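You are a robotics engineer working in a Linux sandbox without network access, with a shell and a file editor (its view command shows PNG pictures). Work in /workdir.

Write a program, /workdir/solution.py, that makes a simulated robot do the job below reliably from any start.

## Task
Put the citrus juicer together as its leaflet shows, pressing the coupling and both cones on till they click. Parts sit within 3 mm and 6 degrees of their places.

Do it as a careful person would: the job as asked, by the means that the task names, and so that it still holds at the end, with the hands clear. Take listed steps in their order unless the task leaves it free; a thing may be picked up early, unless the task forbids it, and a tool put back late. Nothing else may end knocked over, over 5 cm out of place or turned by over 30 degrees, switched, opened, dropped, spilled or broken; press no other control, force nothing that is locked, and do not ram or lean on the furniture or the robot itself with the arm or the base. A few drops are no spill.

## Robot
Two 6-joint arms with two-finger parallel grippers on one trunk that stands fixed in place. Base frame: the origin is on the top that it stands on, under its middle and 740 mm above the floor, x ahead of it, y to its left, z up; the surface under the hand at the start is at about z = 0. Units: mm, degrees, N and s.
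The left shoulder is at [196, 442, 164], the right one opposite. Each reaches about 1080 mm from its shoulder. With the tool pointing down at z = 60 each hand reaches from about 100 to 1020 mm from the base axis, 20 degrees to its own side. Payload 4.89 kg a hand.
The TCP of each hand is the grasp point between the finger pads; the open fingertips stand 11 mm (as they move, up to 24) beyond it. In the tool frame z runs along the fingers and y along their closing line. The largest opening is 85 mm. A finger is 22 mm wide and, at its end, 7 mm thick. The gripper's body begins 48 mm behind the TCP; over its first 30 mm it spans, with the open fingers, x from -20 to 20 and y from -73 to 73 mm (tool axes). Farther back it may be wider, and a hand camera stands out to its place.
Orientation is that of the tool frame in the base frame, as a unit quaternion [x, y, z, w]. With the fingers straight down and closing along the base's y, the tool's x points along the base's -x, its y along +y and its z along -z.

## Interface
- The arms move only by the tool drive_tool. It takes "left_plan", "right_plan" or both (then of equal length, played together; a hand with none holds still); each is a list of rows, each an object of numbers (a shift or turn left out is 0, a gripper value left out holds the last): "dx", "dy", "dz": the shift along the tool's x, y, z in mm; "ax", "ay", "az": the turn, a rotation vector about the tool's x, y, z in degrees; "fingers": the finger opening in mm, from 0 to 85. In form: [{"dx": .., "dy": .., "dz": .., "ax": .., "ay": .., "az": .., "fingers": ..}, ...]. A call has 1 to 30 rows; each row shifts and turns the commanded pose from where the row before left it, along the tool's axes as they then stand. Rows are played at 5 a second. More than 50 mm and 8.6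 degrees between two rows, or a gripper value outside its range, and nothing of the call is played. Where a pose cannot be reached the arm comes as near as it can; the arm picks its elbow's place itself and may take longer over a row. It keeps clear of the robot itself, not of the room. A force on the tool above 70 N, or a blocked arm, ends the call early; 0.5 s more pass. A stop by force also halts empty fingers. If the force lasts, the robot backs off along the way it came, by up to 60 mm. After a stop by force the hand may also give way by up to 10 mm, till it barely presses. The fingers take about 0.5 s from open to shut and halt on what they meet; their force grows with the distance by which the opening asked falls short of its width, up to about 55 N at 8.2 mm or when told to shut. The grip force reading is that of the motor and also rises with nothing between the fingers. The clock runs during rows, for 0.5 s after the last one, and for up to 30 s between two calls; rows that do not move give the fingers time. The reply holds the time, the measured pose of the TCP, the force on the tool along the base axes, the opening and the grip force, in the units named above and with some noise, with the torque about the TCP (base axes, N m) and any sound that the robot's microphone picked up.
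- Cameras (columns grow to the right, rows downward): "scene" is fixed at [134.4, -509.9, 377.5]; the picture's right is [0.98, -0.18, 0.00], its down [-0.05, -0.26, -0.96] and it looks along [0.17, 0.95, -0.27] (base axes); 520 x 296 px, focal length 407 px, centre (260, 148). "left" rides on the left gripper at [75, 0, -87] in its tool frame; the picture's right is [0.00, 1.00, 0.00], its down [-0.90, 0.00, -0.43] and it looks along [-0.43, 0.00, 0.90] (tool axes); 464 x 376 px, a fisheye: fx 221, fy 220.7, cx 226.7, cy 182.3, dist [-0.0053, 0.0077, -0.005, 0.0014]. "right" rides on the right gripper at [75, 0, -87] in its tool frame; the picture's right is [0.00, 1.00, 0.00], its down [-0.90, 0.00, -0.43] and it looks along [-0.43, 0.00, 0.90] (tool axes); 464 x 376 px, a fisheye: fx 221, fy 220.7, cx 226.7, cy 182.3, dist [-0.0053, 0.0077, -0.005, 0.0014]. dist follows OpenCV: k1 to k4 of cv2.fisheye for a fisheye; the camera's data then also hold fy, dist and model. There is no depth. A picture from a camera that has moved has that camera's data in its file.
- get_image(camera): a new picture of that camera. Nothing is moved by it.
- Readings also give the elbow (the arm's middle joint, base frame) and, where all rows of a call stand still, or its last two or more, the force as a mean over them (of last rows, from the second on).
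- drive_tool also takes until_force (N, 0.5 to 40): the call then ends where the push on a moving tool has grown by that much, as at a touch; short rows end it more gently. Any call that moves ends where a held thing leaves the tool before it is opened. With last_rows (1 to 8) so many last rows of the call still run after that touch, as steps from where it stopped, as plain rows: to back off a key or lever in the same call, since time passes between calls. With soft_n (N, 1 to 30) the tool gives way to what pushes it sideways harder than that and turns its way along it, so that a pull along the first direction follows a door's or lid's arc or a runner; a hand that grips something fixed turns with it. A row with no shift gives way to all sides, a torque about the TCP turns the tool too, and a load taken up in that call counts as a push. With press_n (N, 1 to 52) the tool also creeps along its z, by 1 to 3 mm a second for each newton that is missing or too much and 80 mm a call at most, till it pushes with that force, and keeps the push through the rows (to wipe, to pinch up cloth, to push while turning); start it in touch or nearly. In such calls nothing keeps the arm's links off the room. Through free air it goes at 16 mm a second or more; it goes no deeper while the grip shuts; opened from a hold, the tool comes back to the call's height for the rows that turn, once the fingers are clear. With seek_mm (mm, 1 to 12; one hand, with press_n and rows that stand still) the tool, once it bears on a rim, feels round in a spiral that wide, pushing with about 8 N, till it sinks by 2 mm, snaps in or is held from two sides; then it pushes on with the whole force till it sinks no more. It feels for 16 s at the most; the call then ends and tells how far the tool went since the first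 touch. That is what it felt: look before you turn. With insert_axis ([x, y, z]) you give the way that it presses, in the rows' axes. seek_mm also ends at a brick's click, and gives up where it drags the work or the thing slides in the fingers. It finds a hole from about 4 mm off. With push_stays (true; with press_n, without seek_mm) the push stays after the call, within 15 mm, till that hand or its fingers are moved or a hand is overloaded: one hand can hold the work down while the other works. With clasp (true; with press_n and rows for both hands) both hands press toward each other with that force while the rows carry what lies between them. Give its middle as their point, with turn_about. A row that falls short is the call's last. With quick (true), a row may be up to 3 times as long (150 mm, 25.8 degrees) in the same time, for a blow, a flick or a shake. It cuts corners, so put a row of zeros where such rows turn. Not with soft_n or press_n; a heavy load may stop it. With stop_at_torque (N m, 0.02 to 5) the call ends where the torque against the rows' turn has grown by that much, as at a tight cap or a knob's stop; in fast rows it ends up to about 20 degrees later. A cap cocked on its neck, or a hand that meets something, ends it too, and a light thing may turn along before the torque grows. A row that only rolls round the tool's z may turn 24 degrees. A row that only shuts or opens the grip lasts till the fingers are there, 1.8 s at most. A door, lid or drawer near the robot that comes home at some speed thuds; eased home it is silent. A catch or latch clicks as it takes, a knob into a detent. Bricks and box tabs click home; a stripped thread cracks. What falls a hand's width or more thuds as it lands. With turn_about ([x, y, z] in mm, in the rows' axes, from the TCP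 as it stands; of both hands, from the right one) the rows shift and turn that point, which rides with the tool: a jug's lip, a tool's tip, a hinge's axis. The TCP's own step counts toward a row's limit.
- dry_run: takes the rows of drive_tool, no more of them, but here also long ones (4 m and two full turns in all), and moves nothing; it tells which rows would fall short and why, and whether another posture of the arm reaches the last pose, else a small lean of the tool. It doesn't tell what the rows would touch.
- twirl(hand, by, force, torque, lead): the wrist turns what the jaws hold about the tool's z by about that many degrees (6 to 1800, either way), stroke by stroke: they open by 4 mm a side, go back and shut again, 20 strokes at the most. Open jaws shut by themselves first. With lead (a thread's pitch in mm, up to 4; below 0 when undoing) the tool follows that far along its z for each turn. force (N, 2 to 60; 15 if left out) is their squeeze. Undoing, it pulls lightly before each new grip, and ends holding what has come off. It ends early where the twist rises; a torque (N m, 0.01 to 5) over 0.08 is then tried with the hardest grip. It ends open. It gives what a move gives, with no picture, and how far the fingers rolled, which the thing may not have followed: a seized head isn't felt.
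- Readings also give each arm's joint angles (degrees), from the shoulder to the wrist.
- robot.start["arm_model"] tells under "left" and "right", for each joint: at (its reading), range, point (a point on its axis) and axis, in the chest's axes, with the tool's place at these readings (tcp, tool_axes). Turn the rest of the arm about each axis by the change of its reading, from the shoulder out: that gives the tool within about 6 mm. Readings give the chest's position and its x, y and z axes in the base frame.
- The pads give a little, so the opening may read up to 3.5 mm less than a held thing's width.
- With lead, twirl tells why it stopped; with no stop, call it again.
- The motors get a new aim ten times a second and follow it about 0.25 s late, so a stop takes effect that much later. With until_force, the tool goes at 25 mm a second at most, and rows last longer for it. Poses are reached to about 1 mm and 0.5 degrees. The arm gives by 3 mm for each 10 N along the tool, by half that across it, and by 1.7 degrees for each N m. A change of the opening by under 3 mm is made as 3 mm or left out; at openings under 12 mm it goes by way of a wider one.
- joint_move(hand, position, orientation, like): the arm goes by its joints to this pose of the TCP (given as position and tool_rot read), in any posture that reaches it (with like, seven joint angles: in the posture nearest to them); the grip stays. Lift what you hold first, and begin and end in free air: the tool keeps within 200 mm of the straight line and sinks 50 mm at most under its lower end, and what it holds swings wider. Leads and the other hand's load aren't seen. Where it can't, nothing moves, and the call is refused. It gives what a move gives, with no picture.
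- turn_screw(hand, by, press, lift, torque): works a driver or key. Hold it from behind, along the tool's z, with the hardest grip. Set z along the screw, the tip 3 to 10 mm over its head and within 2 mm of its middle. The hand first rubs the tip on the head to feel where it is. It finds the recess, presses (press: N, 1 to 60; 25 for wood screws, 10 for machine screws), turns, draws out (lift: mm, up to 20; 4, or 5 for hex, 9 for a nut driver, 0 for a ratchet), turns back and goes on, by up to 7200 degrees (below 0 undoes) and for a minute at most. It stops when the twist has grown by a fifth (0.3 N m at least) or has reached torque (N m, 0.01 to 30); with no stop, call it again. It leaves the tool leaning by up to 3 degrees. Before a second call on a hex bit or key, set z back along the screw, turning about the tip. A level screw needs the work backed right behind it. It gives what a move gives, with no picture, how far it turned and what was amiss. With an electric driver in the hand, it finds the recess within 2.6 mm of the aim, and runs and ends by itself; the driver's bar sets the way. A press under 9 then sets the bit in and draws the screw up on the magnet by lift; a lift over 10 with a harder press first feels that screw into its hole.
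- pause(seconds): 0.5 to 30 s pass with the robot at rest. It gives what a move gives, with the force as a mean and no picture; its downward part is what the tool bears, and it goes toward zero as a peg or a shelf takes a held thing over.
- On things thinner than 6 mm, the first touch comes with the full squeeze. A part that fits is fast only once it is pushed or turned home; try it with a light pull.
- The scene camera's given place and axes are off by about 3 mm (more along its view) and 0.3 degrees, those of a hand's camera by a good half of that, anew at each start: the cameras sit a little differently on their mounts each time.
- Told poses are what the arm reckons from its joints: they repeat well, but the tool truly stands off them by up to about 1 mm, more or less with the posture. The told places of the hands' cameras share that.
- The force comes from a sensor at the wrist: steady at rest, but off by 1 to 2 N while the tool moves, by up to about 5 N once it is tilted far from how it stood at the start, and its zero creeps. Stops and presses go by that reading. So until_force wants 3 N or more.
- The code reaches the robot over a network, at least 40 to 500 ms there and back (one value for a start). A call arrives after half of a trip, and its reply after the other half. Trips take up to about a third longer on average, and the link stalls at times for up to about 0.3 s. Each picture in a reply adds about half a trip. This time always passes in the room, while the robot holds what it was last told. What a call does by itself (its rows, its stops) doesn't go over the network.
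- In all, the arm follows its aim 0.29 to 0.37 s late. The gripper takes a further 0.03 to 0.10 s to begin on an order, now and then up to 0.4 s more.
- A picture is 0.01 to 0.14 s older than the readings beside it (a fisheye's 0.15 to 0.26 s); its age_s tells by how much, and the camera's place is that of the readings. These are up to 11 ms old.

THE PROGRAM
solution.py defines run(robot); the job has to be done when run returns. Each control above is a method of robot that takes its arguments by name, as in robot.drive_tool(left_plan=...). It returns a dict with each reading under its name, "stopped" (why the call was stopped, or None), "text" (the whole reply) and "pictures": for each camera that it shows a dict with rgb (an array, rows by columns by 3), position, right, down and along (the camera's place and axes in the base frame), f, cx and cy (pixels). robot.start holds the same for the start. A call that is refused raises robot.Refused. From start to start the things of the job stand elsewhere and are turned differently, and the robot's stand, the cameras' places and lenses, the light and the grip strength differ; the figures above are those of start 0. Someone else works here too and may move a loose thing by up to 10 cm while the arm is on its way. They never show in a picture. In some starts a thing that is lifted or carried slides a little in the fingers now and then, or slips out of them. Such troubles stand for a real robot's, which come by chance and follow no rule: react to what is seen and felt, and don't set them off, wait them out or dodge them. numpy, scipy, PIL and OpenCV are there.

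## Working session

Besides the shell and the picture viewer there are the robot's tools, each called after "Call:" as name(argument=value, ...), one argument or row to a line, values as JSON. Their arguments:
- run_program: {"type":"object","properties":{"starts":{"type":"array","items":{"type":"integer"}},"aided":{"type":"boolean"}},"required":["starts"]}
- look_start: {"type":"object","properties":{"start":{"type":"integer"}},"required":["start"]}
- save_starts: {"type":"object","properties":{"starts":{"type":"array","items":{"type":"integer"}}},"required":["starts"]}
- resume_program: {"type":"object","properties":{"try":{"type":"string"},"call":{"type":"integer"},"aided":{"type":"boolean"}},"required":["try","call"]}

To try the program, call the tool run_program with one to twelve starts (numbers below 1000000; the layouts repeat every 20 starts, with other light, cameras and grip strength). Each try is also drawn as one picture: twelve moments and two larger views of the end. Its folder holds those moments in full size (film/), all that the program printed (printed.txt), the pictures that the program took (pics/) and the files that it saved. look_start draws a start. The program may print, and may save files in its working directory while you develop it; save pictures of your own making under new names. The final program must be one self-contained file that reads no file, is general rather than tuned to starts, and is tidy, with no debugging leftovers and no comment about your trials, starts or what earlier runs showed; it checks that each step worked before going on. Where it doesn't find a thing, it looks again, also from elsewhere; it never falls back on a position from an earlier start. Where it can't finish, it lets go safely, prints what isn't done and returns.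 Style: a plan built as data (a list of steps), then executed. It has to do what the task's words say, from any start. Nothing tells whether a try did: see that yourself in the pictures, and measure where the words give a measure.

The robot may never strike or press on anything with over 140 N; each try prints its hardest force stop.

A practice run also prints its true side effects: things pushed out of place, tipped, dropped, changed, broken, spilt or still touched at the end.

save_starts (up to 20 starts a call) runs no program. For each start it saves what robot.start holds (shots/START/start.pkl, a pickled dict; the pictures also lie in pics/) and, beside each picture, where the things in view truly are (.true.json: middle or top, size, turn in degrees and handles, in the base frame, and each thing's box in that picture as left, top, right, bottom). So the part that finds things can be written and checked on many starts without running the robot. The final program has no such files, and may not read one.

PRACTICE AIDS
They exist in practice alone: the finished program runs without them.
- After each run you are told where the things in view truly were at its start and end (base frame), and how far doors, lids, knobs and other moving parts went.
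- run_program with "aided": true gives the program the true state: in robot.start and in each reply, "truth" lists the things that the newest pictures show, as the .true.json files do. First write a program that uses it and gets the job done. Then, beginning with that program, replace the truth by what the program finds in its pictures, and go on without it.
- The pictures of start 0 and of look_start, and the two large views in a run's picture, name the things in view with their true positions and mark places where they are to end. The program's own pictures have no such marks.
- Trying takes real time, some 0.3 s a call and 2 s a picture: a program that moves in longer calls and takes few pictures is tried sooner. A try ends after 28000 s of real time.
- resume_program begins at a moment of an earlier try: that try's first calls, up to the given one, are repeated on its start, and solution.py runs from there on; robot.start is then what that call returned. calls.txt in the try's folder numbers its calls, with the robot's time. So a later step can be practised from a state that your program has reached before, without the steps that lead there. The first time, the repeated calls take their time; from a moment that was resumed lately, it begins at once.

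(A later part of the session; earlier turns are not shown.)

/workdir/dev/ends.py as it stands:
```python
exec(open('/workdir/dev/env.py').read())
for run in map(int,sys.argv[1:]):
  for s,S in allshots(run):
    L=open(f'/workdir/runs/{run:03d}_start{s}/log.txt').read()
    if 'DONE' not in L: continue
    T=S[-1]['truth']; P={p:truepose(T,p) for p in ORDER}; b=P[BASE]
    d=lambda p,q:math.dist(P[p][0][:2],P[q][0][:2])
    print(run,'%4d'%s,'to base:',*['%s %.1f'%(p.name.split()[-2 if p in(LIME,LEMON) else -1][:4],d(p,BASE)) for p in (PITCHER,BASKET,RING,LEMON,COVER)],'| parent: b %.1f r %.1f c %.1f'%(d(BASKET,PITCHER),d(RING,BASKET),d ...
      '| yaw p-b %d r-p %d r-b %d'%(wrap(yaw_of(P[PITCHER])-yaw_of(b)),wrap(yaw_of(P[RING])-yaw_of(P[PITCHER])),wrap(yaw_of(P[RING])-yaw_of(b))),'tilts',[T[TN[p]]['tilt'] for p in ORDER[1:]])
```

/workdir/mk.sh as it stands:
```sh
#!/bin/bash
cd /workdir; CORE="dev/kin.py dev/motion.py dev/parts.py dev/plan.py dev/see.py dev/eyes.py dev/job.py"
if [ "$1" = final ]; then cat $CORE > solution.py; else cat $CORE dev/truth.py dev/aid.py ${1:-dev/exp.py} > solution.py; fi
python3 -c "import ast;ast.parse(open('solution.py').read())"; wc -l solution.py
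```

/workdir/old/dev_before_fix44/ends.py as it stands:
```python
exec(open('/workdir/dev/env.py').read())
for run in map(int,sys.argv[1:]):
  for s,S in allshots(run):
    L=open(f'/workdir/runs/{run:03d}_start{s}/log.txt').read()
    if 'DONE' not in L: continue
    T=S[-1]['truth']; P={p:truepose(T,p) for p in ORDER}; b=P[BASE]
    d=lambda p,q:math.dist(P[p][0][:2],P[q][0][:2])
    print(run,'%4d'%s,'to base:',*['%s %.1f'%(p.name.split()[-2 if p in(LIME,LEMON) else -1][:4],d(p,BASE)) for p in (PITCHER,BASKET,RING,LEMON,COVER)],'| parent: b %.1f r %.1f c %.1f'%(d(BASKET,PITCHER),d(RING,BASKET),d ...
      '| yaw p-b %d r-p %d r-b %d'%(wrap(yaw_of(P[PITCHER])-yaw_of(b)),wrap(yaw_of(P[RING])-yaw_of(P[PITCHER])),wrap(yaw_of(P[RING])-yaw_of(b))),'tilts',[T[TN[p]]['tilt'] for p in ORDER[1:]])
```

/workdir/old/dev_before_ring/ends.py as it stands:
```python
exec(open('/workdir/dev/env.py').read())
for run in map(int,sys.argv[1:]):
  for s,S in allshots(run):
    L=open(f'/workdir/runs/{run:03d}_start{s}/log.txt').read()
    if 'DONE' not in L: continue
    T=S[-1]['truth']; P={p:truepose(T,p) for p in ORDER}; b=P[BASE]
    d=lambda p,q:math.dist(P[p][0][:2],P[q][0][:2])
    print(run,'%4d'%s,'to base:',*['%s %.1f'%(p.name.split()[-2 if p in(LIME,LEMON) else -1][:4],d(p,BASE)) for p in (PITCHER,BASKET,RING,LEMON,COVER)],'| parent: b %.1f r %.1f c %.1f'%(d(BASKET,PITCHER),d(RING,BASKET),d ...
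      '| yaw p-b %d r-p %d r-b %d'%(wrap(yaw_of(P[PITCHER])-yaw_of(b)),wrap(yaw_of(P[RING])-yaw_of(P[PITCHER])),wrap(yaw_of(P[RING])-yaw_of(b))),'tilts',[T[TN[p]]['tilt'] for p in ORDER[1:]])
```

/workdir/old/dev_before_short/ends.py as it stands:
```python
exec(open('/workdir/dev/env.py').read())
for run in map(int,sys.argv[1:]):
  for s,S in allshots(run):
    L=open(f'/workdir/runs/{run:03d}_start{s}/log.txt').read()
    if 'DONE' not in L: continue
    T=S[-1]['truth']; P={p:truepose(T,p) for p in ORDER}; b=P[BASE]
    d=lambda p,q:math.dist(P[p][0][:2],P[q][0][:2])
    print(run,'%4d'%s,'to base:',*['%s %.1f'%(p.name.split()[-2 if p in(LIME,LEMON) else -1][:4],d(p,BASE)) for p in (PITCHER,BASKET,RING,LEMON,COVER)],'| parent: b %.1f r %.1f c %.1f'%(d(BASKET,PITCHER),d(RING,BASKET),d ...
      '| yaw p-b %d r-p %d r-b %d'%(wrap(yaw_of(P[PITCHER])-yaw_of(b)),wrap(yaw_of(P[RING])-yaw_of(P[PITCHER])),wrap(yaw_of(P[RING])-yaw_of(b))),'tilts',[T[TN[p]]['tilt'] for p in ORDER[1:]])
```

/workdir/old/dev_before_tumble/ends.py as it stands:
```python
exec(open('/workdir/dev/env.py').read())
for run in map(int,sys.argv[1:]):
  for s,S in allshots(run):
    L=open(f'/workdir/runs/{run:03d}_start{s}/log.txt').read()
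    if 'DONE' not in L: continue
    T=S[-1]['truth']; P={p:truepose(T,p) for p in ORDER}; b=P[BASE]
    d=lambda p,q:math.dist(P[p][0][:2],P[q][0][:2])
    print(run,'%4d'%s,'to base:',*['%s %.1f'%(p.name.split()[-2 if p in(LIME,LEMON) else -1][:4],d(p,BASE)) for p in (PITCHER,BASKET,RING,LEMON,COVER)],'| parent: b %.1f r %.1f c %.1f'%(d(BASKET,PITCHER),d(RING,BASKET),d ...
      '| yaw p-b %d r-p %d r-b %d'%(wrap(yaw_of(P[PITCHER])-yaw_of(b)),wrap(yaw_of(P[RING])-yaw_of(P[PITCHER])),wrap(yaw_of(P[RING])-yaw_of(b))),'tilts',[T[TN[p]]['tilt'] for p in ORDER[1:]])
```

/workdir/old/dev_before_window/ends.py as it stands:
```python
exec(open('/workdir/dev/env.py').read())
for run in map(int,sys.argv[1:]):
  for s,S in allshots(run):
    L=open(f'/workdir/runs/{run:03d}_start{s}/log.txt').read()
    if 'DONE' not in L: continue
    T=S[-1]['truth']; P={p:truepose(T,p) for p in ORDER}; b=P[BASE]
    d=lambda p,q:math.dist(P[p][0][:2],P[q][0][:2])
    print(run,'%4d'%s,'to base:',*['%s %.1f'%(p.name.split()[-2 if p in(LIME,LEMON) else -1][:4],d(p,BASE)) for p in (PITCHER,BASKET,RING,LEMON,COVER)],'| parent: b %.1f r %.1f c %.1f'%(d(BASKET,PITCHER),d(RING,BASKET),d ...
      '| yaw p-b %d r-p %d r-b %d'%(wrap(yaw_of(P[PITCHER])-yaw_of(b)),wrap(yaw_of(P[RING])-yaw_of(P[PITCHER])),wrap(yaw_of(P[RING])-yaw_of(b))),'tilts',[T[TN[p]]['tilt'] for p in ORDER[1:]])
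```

Call:
run_program(
  starts=[538,547,523,524,525,526,528,529,530,531,558,522],
  aided=true,
)

```text
start 538: the program ran to its end; ended at 723 s after 563 calls; force stops 0; side effects: none; picture: runs/065_start538/film.png
truly, at the start (base frame, mm): juicer motor base middle [162.0, 151.0, 37.0], turned -25.0 degrees; drive spindle middle [332.0, 275.0, 31.0], turned -115.0 degrees; juice pitcher middle [406.0, 153.0, 30.0], turned -5.0 degrees; pulp basket middle [438.0, -63.0, 13.0], turned -167.0 degrees; pulp control ring middle [284.0, -114.0, 12.0], turned -114.0 degrees; dust cover middle [481.0, 385.0, 32.0], turned 178.0 degrees; drive coupling middle [162.0, 3.0, 11.0], turned -3.0 degrees; lime cone middle [263.0, 10.0, 17.0], turned -82.0 degrees; lemon cone middle [206.0, 299.0, 23.0], turned -174.0 degrees; citrus juicer leaflet middle [635.0, 74.0, 133.0], turned -88.0 degrees; spindle holder middle [332.0, 275.0, 9.0], turned -115.0 degrees
truly, at the end (base frame, mm): juicer motor base middle [162.0, 152.0, 37.0], turned -25.0 degrees; juice pitcher middle [172.0, 148.0, 92.0], turned -26.0 degrees; pulp basket middle [163.0, 153.0, 119.0], turned -167.0 degrees; pulp control ring middle [163.0, 152.0, 121.0], turned -28.0 degrees; dust cover middle [162.0, 153.0, 157.0], turned 177.0 degrees; lime cone middle [162.0, 152.0, 133.0], turned -111.0 degrees; lemon cone middle [162.0, 152.0, 142.0], turned 171.0 degrees; spindle holder middle [332.0, 275.0, 9.0], turned -115.0 degrees

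start 547: the program ran to its end; ended at 772 s after 505 calls; force stops 0; side effects: none; picture: runs/065_start547/film.png
truly, at the start (base frame, mm): juicer motor base middle [141.0, 146.0, 37.0], turned -168.0 degrees; drive spindle middle [347.0, 231.0, 31.0], turned -84.0 degrees; juice pitcher middle [364.0, 86.0, 30.0], turned -169.0 degrees; pulp basket middle [531.0, -238.0, 13.0], turned -76.0 degrees; pulp control ring middle [146.0, -30.0, 12.0], turned -35.0 degrees; dust cover middle [485.0, 412.0, 32.0], turned 14.0 degrees; drive coupling middle [428.0, -42.0, 11.0], turned 83.0 degrees; lime cone middle [342.0, -93.0, 17.0], turned -154.0 degrees; lemon cone middle [319.0, 357.0, 23.0], turned -117.0 degrees; citrus juicer leaflet middle [633.0, 74.0, 133.0], turned -89.0 degrees; spindle holder middle [347.0, 231.0, 9.0], turned -84.0 degrees
truly, at the end (base frame, mm): juicer motor base middle [141.0, 146.0, 37.0], turned -168.0 degrees; juice pitcher middle [132.0, 144.0, 92.0], turned -169.0 degrees; pulp basket middle [141.0, 147.0, 119.0], turned -77.0 degrees; pulp control ring middle [140.0, 147.0, 121.0], turned -168.0 degrees; dust cover middle [141.0, 146.0, 157.0], turned 13.0 degrees; lemon cone middle [141.0, 146.0, 142.0], turned -119.0 degrees; spindle holder middle [347.0, 231.0, 9.0], turned -84.0 degrees

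start 523: the program ran to its end; ended at 877 s after 533 calls; force stops 0; side effects: none; picture: runs/065_start523/film.png
truly, at the start (base frame, mm): juicer motor base middle [215.0, 355.0, 37.0], turned 177.0 degrees; drive spindle middle [198.0, 486.0, 31.0], turned -117.0 degrees; juice pitcher middle [429.0, 668.0, 30.0], turned -79.0 degrees; pulp basket middle [211.0, 176.0, 13.0], turned -133.0 degrees; pulp control ring middle [381.0, 51.0, 12.0], turned -102.0 degrees; dust cover middle [176.0, 638.0, 32.0], turned 98.0 degrees; drive coupling middle [343.0, 304.0, 11.0], turned 33.0 degrees; lime cone middle [476.0, 489.0, 17.0], turned 37.0 degrees; lemon cone middle [361.0, 457.0, 23.0], turned 101.0 degrees; brass thumb nut middle [326.0, -125.0, 8.0], turned -90.0 degrees; brass thumb nut middle [271.0, -125.0, 8.0], turned -90.0 degrees; glass vase middle [441.0, -255.0, 50.0], turned -90.0 degrees; stand post middle [276.0, -197.0, 51.0], turned -90.0 degrees; glass vase middle [361.0, -255.0, 50.0], turned -90.0 degrees; stand post middle [276.0, -253.0, 51.0], turned -90.0 degrees; post holder middle [276.0, -225.0, 10.0], turned -90.0 degrees
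truly, at the end (base frame, mm): juicer motor base middle [214.0, 355.0, 37.0], turned 177.0 degrees; drive spindle middle [214.0, 356.0, 103.0], turned -118.0 degrees; juice pitcher middle [205.0, 356.0, 92.0], turned 176.0 degrees; pulp basket middle [215.0, 356.0, 119.0], turned 3.0 degrees; pulp control ring middle [214.0, 356.0, 121.0], turned 176.0 degrees; dust cover middle [214.0, 356.0, 157.0], turned 98.0 degrees; lime cone middle [214.0, 356.0, 133.0], turned 97.0 degrees; lemon cone middle [214.0, 356.0, 142.0], turned -170.0 degrees; spindle holder middle [198.0, 486.0, 9.0], turned -117.0 degrees; citrus juicer leaflet middle [650.0, 377.0, 133.0], turned -90.0 degrees

start 524: the program ran to its end; ended at 958 s after 602 calls; force stops 0; side effects: none; picture: runs/065_start524/film.png
truly, at the start (base frame, mm): juicer motor base middle [407.0, 271.0, 37.0], turned 87.0 degrees; drive spindle middle [283.0, 419.0, 31.0], turned -90.0 degrees; juice pitcher middle [447.0, 515.0, 30.0], turned -9.0 degrees; pulp basket middle [411.0, 81.0, 13.0], turned -91.0 degrees; pulp control ring middle [224.0, 14.0, 12.0], turned 108.0 degrees; dust cover middle [180.0, 610.0, 32.0], turned -85.0 degrees; drive coupling middle [220.0, 482.0, 11.0], turned -13.0 degrees; lime cone middle [256.0, 182.0, 17.0], turned -19.0 degrees; lemon cone middle [215.0, 318.0, 23.0], turned -174.0 degrees; citrus juicer leaflet middle [640.0, 300.0, 133.0], turned -90.0 degrees; spindle holder middle [283.0, 419.0, 9.0], turned -90.0 degrees; brass thumb nut middle [326.0, -225.0, 8.0], turned -90.0 degrees
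truly, at the end (base frame, mm): juicer motor base middle [407.0, 271.0, 37.0], turned 86.0 degrees; juice pitcher middle [408.0, 281.0, 92.0], turned 87.0 degrees; pulp basket middle [408.0, 271.0, 119.0], turned -93.0 degrees; pulp control ring middle [408.0, 271.0, 121.0], turned 87.0 degrees; dust cover middle [407.0, 271.0, 157.0], turned -165.0 degrees; lemon cone middle [407.0, 271.0, 142.0], turned -130.0 degrees; citrus juicer leaflet middle [640.0, 300.0, 133.0], turned -90.0 degrees; spindle holder middle [283.0, 418.0, 9.0], turned -90.0 degrees

start 525: the program ran to its end; ended at 741 s after 518 calls; force stops 0; side effects: none; picture: runs/065_start525/film.png
truly, at the start (base frame, mm): juicer motor base middle [371.0, 539.0, 37.0], turned -5.0 degrees; drive spindle middle [211.0, 554.0, 31.0], turned -103.0 degrees; juice pitcher middle [423.0, 716.0, 30.0], turned -22.0 degrees; pulp basket middle [386.0, 322.0, 13.0], turned -91.0 degrees; pulp control ring middle [232.0, 344.0, 12.0], turned 138.0 degrees; dust cover middle [393.0, 898.0, 32.0], turned 7.0 degrees; drive coupling middle [273.0, 459.0, 11.0], turned 49.0 degrees; lime cone middle [492.0, 559.0, 17.0], turned -107.0 degrees; lemon cone middle [143.0, 673.0, 23.0], turned 28.0 degrees; glass vase middle [441.0, -105.0, 50.0], turned -90.0 degrees; brass thumb nut middle [326.0, 25.0, 8.0], turned -90.0 degrees; glass vase middle [361.0, -105.0, 50.0], turned -90.0 degrees; stand post middle [276.0, -47.0, 51.0], turned -90.0 degrees; brass thumb nut middle [271.0, 25.0, 8.0], turned -90.0 degrees; stand post middle [276.0, -103.0, 51.0], turned -90.0 degrees; glass vase middle [494.0, -180.0, 50.0], turned -90.0 degrees
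truly, at the end (base frame, mm): juicer motor base middle [371.0, 539.0, 37.0], turned -5.0 degrees; juice pitcher middle [380.0, 539.0, 92.0], turned -4.0 degrees; pulp basket middle [370.0, 540.0, 119.0], turned -91.0 degrees; pulp control ring middle [371.0, 541.0, 121.0], turned -5.0 degrees; dust cover middle [370.0, 541.0, 157.0], turned 7.0 degrees; drive coupling middle [371.0, 539.0, 77.0], turned 54.0 degrees; lemon cone middle [371.0, 540.0, 142.0], turned 14.0 degrees; citrus juicer leaflet middle [640.0, 550.0, 133.0], turned -90.0 degrees; spindle holder middle [211.0, 554.0, 9.0], turned -103.0 degrees

start 526: the program ran to its end; ended at 696 s after 504 calls; force stops 0; side effects: none; picture: runs/065_start526/film.png
truly, at the start (base frame, mm): juicer motor base middle [404.0, 183.0, 37.0], turned -157.0 degrees; drive spindle middle [260.0, 308.0, 31.0], turned -85.0 degrees; juice pitcher middle [399.0, 338.0, 30.0], turned -1.0 degrees; pulp basket middle [450.0, -4.0, 13.0], turned -74.0 degrees; pulp control ring middle [275.0, -95.0, 12.0], turned 2.0 degrees; dust cover middle [214.0, 540.0, 32.0], turned 79.0 degrees; drive coupling middle [206.0, 47.0, 11.0], turned 146.0 degrees; lime cone middle [316.0, -212.0, 17.0], turned 70.0 degrees; lemon cone middle [211.0, 210.0, 23.0], turned 38.0 degrees; citrus juicer leaflet middle [640.0, 200.0, 133.0], turned -90.0 degrees; spindle holder middle [260.0, 308.0, 9.0], turned -85.0 degrees
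truly, at the end (base frame, mm): juicer motor base middle [404.0, 183.0, 37.0], turned -157.0 degrees; juice pitcher middle [394.0, 180.0, 92.0], turned -158.0 degrees; pulp basket middle [403.0, 184.0, 119.0], turned -73.0 degrees; pulp control ring middle [403.0, 183.0, 121.0], turned -157.0 degrees; dust cover middle [403.0, 183.0, 157.0], turned 79.0 degrees; lemon cone middle [403.0, 183.0, 142.0], turned 38.0 degrees; spindle holder middle [260.0, 308.0, 9.0], turned -85.0 degrees; citrus juicer leaflet middle [640.0, 200.0, 133.0], turned -90.0 degrees

start 528: the program ran to its end; ended at 735 s after 539 calls; force stops 0; side effects: none; picture: runs/065_start528/film.png
truly, at the start (base frame, mm): juicer motor base middle [376.0, 10.0, 37.0], turned 174.0 degrees; drive spindle middle [271.0, 198.0, 31.0], turned -98.0 degrees; juice pitcher middle [433.0, 313.0, 30.0], turned 1.0 degrees; pulp basket middle [284.0, -234.0, 13.0], turned 160.0 degrees; pulp control ring middle [128.0, -50.0, 12.0], turned -36.0 degrees; dust cover middle [252.0, 405.0, 32.0], turned -76.0 degrees; drive coupling middle [169.0, 217.0, 11.0], turned 124.0 degrees; lime cone middle [493.0, -136.0, 17.0], turned -130.0 degrees; lemon cone middle [221.0, 93.0, 23.0], turned -167.0 degrees; citrus juicer leaflet middle [640.0, 100.0, 133.0], turned -90.0 degrees; spindle holder middle [271.0, 197.0, 9.0], turned -98.0 degrees
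truly, at the end (base frame, mm): juicer motor base middle [376.0, 10.0, 37.0], turned 174.0 degrees; juice pitcher middle [367.0, 11.0, 92.0], turned 176.0 degrees; pulp basket middle [377.0, 10.0, 119.0], turned 159.0 degrees; pulp control ring middle [376.0, 9.0, 121.0], turned 174.0 degrees; dust cover middle [378.0, 11.0, 157.0], turned -76.0 degrees; lime cone middle [377.0, 11.0, 133.0], turned -130.0 degrees; lemon cone middle [377.0, 11.0, 142.0], turned -167.0 degrees; spindle holder middle [271.0, 197.0, 9.0], turned -98.0 degrees; citrus juicer leaflet middle [640.0, 100.0, 133.0], turned -90.0 degrees

start 529: the program ran to its end; ended at 967 s after 638 calls; force stops 0; side effects: none; picture: runs/065_start529/film.png
truly, at the start (base frame, mm): juicer motor base middle [355.0, 537.0, 37.0], turned 37.0 degrees; drive spindle middle [304.0, 688.0, 31.0], turned -105.0 degrees; juice pitcher middle [124.0, 799.0, 30.0], turned 176.0 degrees; pulp basket middle [418.0, 356.0, 13.0], turned -91.0 degrees; pulp control ring middle [410.0, 214.0, 12.0], turned 8.0 degrees; dust cover middle [416.0, 923.0, 32.0], turned -156.0 degrees; drive coupling middle [216.0, 364.0, 11.0], turned -118.0 degrees; lime cone middle [227.0, 443.0, 17.0], turned -28.0 degrees; lemon cone middle [207.0, 618.0, 23.0], turned -160.0 degrees; glass vase middle [361.0, -55.0, 50.0], turned -90.0 degrees; glass vase middle [441.0, -55.0, 50.0], turned -90.0 degrees; stand post middle [276.0, 3.0, 51.0], turned -90.0 degrees; stand post middle [276.0, -53.0, 51.0], turned -90.0 degrees; brass thumb nut middle [326.0, 75.0, 8.0], turned -90.0 degrees; spindle holder middle [304.0, 688.0, 9.0], turned -105.0 degrees; glass vase middle [494.0, -130.0, 50.0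], turned -90.0 degrees
truly, at the end (base frame, mm): juicer motor base middle [355.0, 537.0, 37.0], turned 37.0 degrees; juice pitcher middle [362.0, 543.0, 92.0], turned 38.0 degrees; pulp basket middle [355.0, 537.0, 119.0], turned -92.0 degrees; pulp control ring middle [355.0, 538.0, 121.0], turned 38.0 degrees; dust cover middle [354.0, 537.0, 157.0], turned -150.0 degrees; lemon cone middle [355.0, 537.0, 142.0], turned -145.0 degrees; citrus juicer leaflet middle [638.0, 543.0, 133.0], turned -90.0 degrees; spindle holder middle [304.0, 688.0, 9.0], turned -105.0 degrees

start 530: the program ran to its end; ended at 685 s after 500 calls; force stops 0; side effects: none; picture: runs/065_start530/film.png
truly, at the start (base frame, mm): juicer motor base middle [395.0, 120.0, 37.0], turned 77.0 degrees; drive spindle middle [242.0, 199.0, 31.0], turned -91.0 degrees; juice pitcher middle [432.0, 272.0, 30.0], turned -1.0 degrees; pulp basket middle [435.0, -71.0, 13.0], turned 89.0 degrees; pulp control ring middle [451.0, -234.0, 12.0], turned 105.0 degrees; dust cover middle [461.0, 427.0, 32.0], turned 179.0 degrees; drive coupling middle [238.0, -104.0, 11.0], turned 171.0 degrees; lime cone middle [506.0, 80.0, 17.0], turned 95.0 degrees; lemon cone middle [275.0, 49.0, 23.0], turned 97.0 degrees; citrus juicer leaflet middle [640.0, 100.0, 133.0], turned -90.0 degrees; spindle holder middle [242.0, 199.0, 9.0], turned -91.0 degrees
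truly, at the end (base frame, mm): juicer motor base middle [395.0, 120.0, 37.0], turned 77.0 degrees; juice pitcher middle [397.0, 130.0, 92.0], turned 76.0 degrees; pulp basket middle [395.0, 121.0, 119.0], turned 89.0 degrees; pulp control ring middle [395.0, 121.0, 121.0], turned 75.0 degrees; dust cover middle [394.0, 121.0, 157.0], turned 179.0 degrees; lemon cone middle [395.0, 120.0, 142.0], turned 143.0 degrees; spindle holder middle [242.0, 199.0, 9.0], turned -91.0 degrees; citrus juicer leaflet middle [640.0, 100.0, 133.0], turned -90.0 degrees

start 531: the program ran to its end; ended at 800 s after 560 calls; force stops 0; side effects: none; picture: runs/065_start531/film.png
truly, at the start (base frame, mm): juicer motor base middle [206.0, 319.0, 37.0], turned 163.0 degrees; drive spindle middle [177.0, 478.0, 31.0], turned -72.0 degrees; juice pitcher middle [378.0, 569.0, 30.0], turned -2.0 degrees; pulp basket middle [388.0, 187.0, 13.0], turned 103.0 degrees; pulp control ring middle [99.0, 160.0, 12.0], turned 177.0 degrees; dust cover middle [172.0, 703.0, 32.0], turned -117.0 degrees; drive coupling middle [264.0, 198.0, 11.0], turned 158.0 degrees; lime cone middle [437.0, 402.0, 17.0], turned -149.0 degrees; lemon cone middle [345.0, 443.0, 23.0], turned -62.0 degrees; brass thumb nut middle [276.0, -125.0, 8.0], turned -90.0 degrees; brass thumb nut middle [221.0, -125.0, 8.0], turned -90.0 degrees; spindle holder middle [177.0, 478.0, 9.0], turned -72.0 degrees; stand post middle [226.0, -197.0, 51.0], turned -90.0 degrees; glass vase middle [391.0, -255.0, 50.0], turned -90.0 degrees; glass vase middle [311.0, -255.0, 50.0], turned -90.0 degrees; stand post middle [226.0, -253.0, 51.0], turned -90.0 degrees
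truly, at the end (base frame, mm): juicer motor base middle [206.0, 319.0, 37.0], turned 163.0 degrees; drive spindle middle [205.0, 320.0, 103.0], turned -79.0 degrees; juice pitcher middle [197.0, 322.0, 92.0], turned 165.0 degrees; pulp basket middle [206.0, 319.0, 119.0], turned 88.0 degrees; pulp control ring middle [205.0, 319.0, 121.0], turned 164.0 degrees; dust cover middle [206.0, 318.0, 157.0], turned -119.0 degrees; lime cone middle [205.0, 320.0, 133.0], turned -149.0 degrees; lemon cone middle [205.0, 320.0, 142.0], turned -17.0 degrees; spindle holder middle [178.0, 478.0, 9.0], turned -72.0 degrees

start 558: the program ran to its end; ended at 655 s after 478 calls; force stops 0; side effects: none; picture: runs/065_start558/film.png
truly, at the start (base frame, mm): juicer motor base middle [162.0, 151.0, 37.0], turned -25.0 degrees; drive spindle middle [332.0, 275.0, 31.0], turned -115.0 degrees; juice pitcher middle [406.0, 153.0, 30.0], turned -5.0 degrees; pulp basket middle [438.0, -63.0, 13.0], turned -167.0 degrees; pulp control ring middle [284.0, -114.0, 12.0], turned -114.0 degrees; dust cover middle [481.0, 385.0, 32.0], turned 178.0 degrees; drive coupling middle [162.0, 3.0, 11.0], turned -3.0 degrees; lime cone middle [263.0, 10.0, 17.0], turned -82.0 degrees; lemon cone middle [206.0, 299.0, 23.0], turned -174.0 degrees; citrus juicer leaflet middle [635.0, 74.0, 133.0], turned -88.0 degrees; spindle holder middle [332.0, 275.0, 9.0], turned -115.0 degrees
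truly, at the end (base frame, mm): juicer motor base middle [162.0, 151.0, 37.0], turned -25.0 degrees; drive spindle middle [162.0, 152.0, 103.0], turned -139.0 degrees; juice pitcher middle [170.0, 148.0, 92.0], turned -25.0 degrees; pulp basket middle [162.0, 152.0, 119.0], turned -166.0 degrees; pulp control ring middle [162.0, 151.0, 121.0], turned -26.0 degrees; dust cover middle [162.0, 152.0, 157.0], turned 178.0 degrees; drive coupling middle [162.0, 151.0, 77.0], turned 162.0 degrees; lime cone middle [162.0, 152.0, 133.0], turned -82.0 degrees; lemon cone middle [162.0, 152.0, 142.0], turned -174.0 degrees; spindle holder middle [332.0, 275.0, 9.0], turned -115.0 degrees; citrus juicer leaflet middle [635.0, 74.0, 133.0], turned -88.0 degrees

start 522: the program ran to its end; ended at 631 s after 470 calls; force stops 0; side effects: none; picture: runs/065_start522/film.png
truly, at the start (base frame, mm): juicer motor base middle [395.0, 46.0, 37.0], turned -57.0 degrees; drive spindle middle [241.0, 240.0, 31.0], turned -100.0 degrees; juice pitcher middle [434.0, 260.0, 30.0], turned 26.0 degrees; pulp basket middle [455.0, -156.0, 13.0], turned -85.0 degrees; pulp control ring middle [282.0, -314.0, 12.0], turned -114.0 degrees; dust cover middle [248.0, 412.0, 32.0], turned 83.0 degrees; drive coupling middle [137.0, -71.0, 11.0], turned -155.0 degrees; lime cone middle [141.0, 34.0, 17.0], turned -126.0 degrees; lemon cone middle [264.0, 124.0, 23.0], turned 92.0 degrees; citrus juicer leaflet middle [640.0, 100.0, 133.0], turned -90.0 degrees; spindle holder middle [241.0, 240.0, 9.0], turned -100.0 degrees
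truly, at the end (base frame, mm): juicer motor base middle [395.0, 46.0, 37.0], turned -57.0 degrees; juice pitcher middle [401.0, 38.0, 92.0], turned -55.0 degrees; pulp basket middle [396.0, 47.0, 119.0], turned -85.0 degrees; pulp control ring middle [396.0, 46.0, 121.0], turned -54.0 degrees; dust cover middle [396.0, 48.0, 157.0], turned 83.0 degrees; lime cone middle [396.0, 46.0, 133.0], turned -67.0 degrees; lemon cone middle [396.0, 46.0, 142.0], turned 76.0 degrees; citrus juicer leaflet middle [640.0, 100.0, 133.0], turned -90.0 degrees; spindle holder middle [241.0, 240.0, 9.0], turned -100.0 degrees
```

```bash
cd /workdir && grep -h "press_on dust" runs/065_*/log.txt | cut -c1-100; python3 dev/ends.py 65 | cut -c1-190; grep -H "Trying\|TROUBLE\|Traceback" runs/065_*/log.txt | sed 's/runs.065_start//; s/.log.txt//' | cut -c1-120
```

```text
 622   press_on dust cover excess 0.6 TRUE [396.0, 48.0, 157.0] 0
 866   press_on dust cover excess 0.9 TRUE [214.0, 356.0, 157.0] 0
 940   press_on dust cover excess 1.4 TRUE [407.0, 270.0, 157.0] 0
 731   press_on dust cover excess 1.0 TRUE [370.0, 541.0, 157.0] 0
 684   press_on dust cover excess 0.8 TRUE [403.0, 183.0, 157.0] 0
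 721   press_on dust cover excess 1.3 TRUE [378.0, 11.0, 157.0] 0
 956   press_on dust cover excess 0.8 TRUE [354.0, 537.0, 157.0] 0
 672   press_on dust cover excess 0.6 TRUE [394.0, 121.0, 157.0] 0
 789   press_on dust cover excess 0.5 TRUE [206.0, 318.0, 157.0] 0
 705   press_on dust cover excess 1.2 TRUE [163.0, 153.0, 157.0] 0
 759   press_on dust cover excess 0.5 TRUE [140.0, 146.0, 157.0] 0
 638   press_on dust cover excess 1.5 TRUE [162.0, 152.0, 157.0] 0
65  522 to base: pitc 0.7 bask 1.4 ring 1.0 lemo 1.0 cove 2.2 | parent: b 1.4 r 1.0 c 1.0 | yaw p-b 2 r-p 1 r-b 3 tilts [0, 0, 0, 0, 0, 1, 1, 0]
65  523 to base: pitc 0.5 bask 1.4 ring 1.0 lemo 1.0 cove 1.0 | parent: b 0.9 r 1.0 c 1.0 | yaw p-b -1 r-p 0 r-b -1 tilts [0, 0, 0, 0, 0, 0, 0, 0]
65  524 to base: pitc 0.8 bask 1.0 ring 1.0 lemo 0.0 cove 0.0 | parent: b 0.8 r 0.0 c 1.0 | yaw p-b 1 r-p 0 r-b 1 tilts [0, 1, 0, 0, 0, 0, 0, 0]
65  525 to base: pitc 0.8 bask 1.4 ring 2.0 lemo 1.0 cove 2.2 | parent: b 0.7 r 1.4 c 1.0 | yaw p-b 1 r-p -1 r-b 0 tilts [0, 0, 0, 0, 0, 0, 0, 0]
65  526 to base: pitc 1.4 bask 1.4 ring 1.0 lemo 1.0 cove 1.0 | parent: b 0.6 r 1.0 c 1.0 | yaw p-b -1 r-p 1 r-b 0 tilts [0, 0, 0, 0, 0, 0, 0, 0]
65  528 to base: pitc 0.5 bask 1.0 ring 1.0 lemo 1.4 cove 2.2 | parent: b 0.7 r 1.4 c 1.4 | yaw p-b 2 r-p -2 r-b 0 tilts [0, 0, 0, 0, 0, 0, 0, 0]
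65  529 to base: pitc 0.5 bask 0.0 ring 1.0 lemo 0.0 cove 1.0 | parent: b 0.5 r 1.0 c 1.0 | yaw p-b 1 r-p 0 r-b 1 tilts [0, 0, 0, 0, 0, 0, 0, 0]
65  530 to base: pitc 0.9 bask 1.0 ring 1.0 lemo 0.0 cove 1.4 | parent: b 0.3 r 0.0 c 1.0 | yaw p-b -1 r-p -1 r-b -2 tilts [0, 0, 0, 0, 0, 0, 0, 0]
65  531 to base: pitc 0.6 bask 0.0 ring 1.0 lemo 1.4 cove 1.0 | parent: b 0.6 r 1.0 c 1.0 | yaw p-b 2 r-p -1 r-b 1 tilts [1, 1, 0, 0, 0, 1, 1, 0]
65  538 to base: pitc 1.6 bask 1.4 ring 1.0 lemo 0.0 cove 1.0 | parent: b 1.0 r 1.0 c 1.0 | yaw p-b -1 r-p -2 r-b -3 tilts [0, 0, 0, 0, 0, 0, 0, 0]
65  547 to base: pitc 0.3 bask 1.0 ring 1.4 lemo 0.0 cove 0.0 | parent: b 1.2 r 1.0 c 1.0 | yaw p-b -1 r-p 1 r-b 0 tilts [0, 0, 0, 0, 0, 0, 0, 0]
65  558 to base: pitc 1.1 bask 1.0 ring 0.0 lemo 1.0 cove 1.0 | parent: b 0.5 r 1.0 c 0.0 | yaw p-b 0 r-p -1 r-b -1 tilts [0, 0, 0, 0, 0, 0, 0, 0]
524:Trying again: the drive spindle slipped out of the fingers.
524:Trying again: a part slipped out of the left hand.
525:Trying again: the drive coupling has moved.
529:Trying again: a part slipped out of the left hand.
529:Trying again: a part slipped out of the left hand.
529:Trying again: the lime cone didn't go in.
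531:Trying again: the right arm didn't get through.
```

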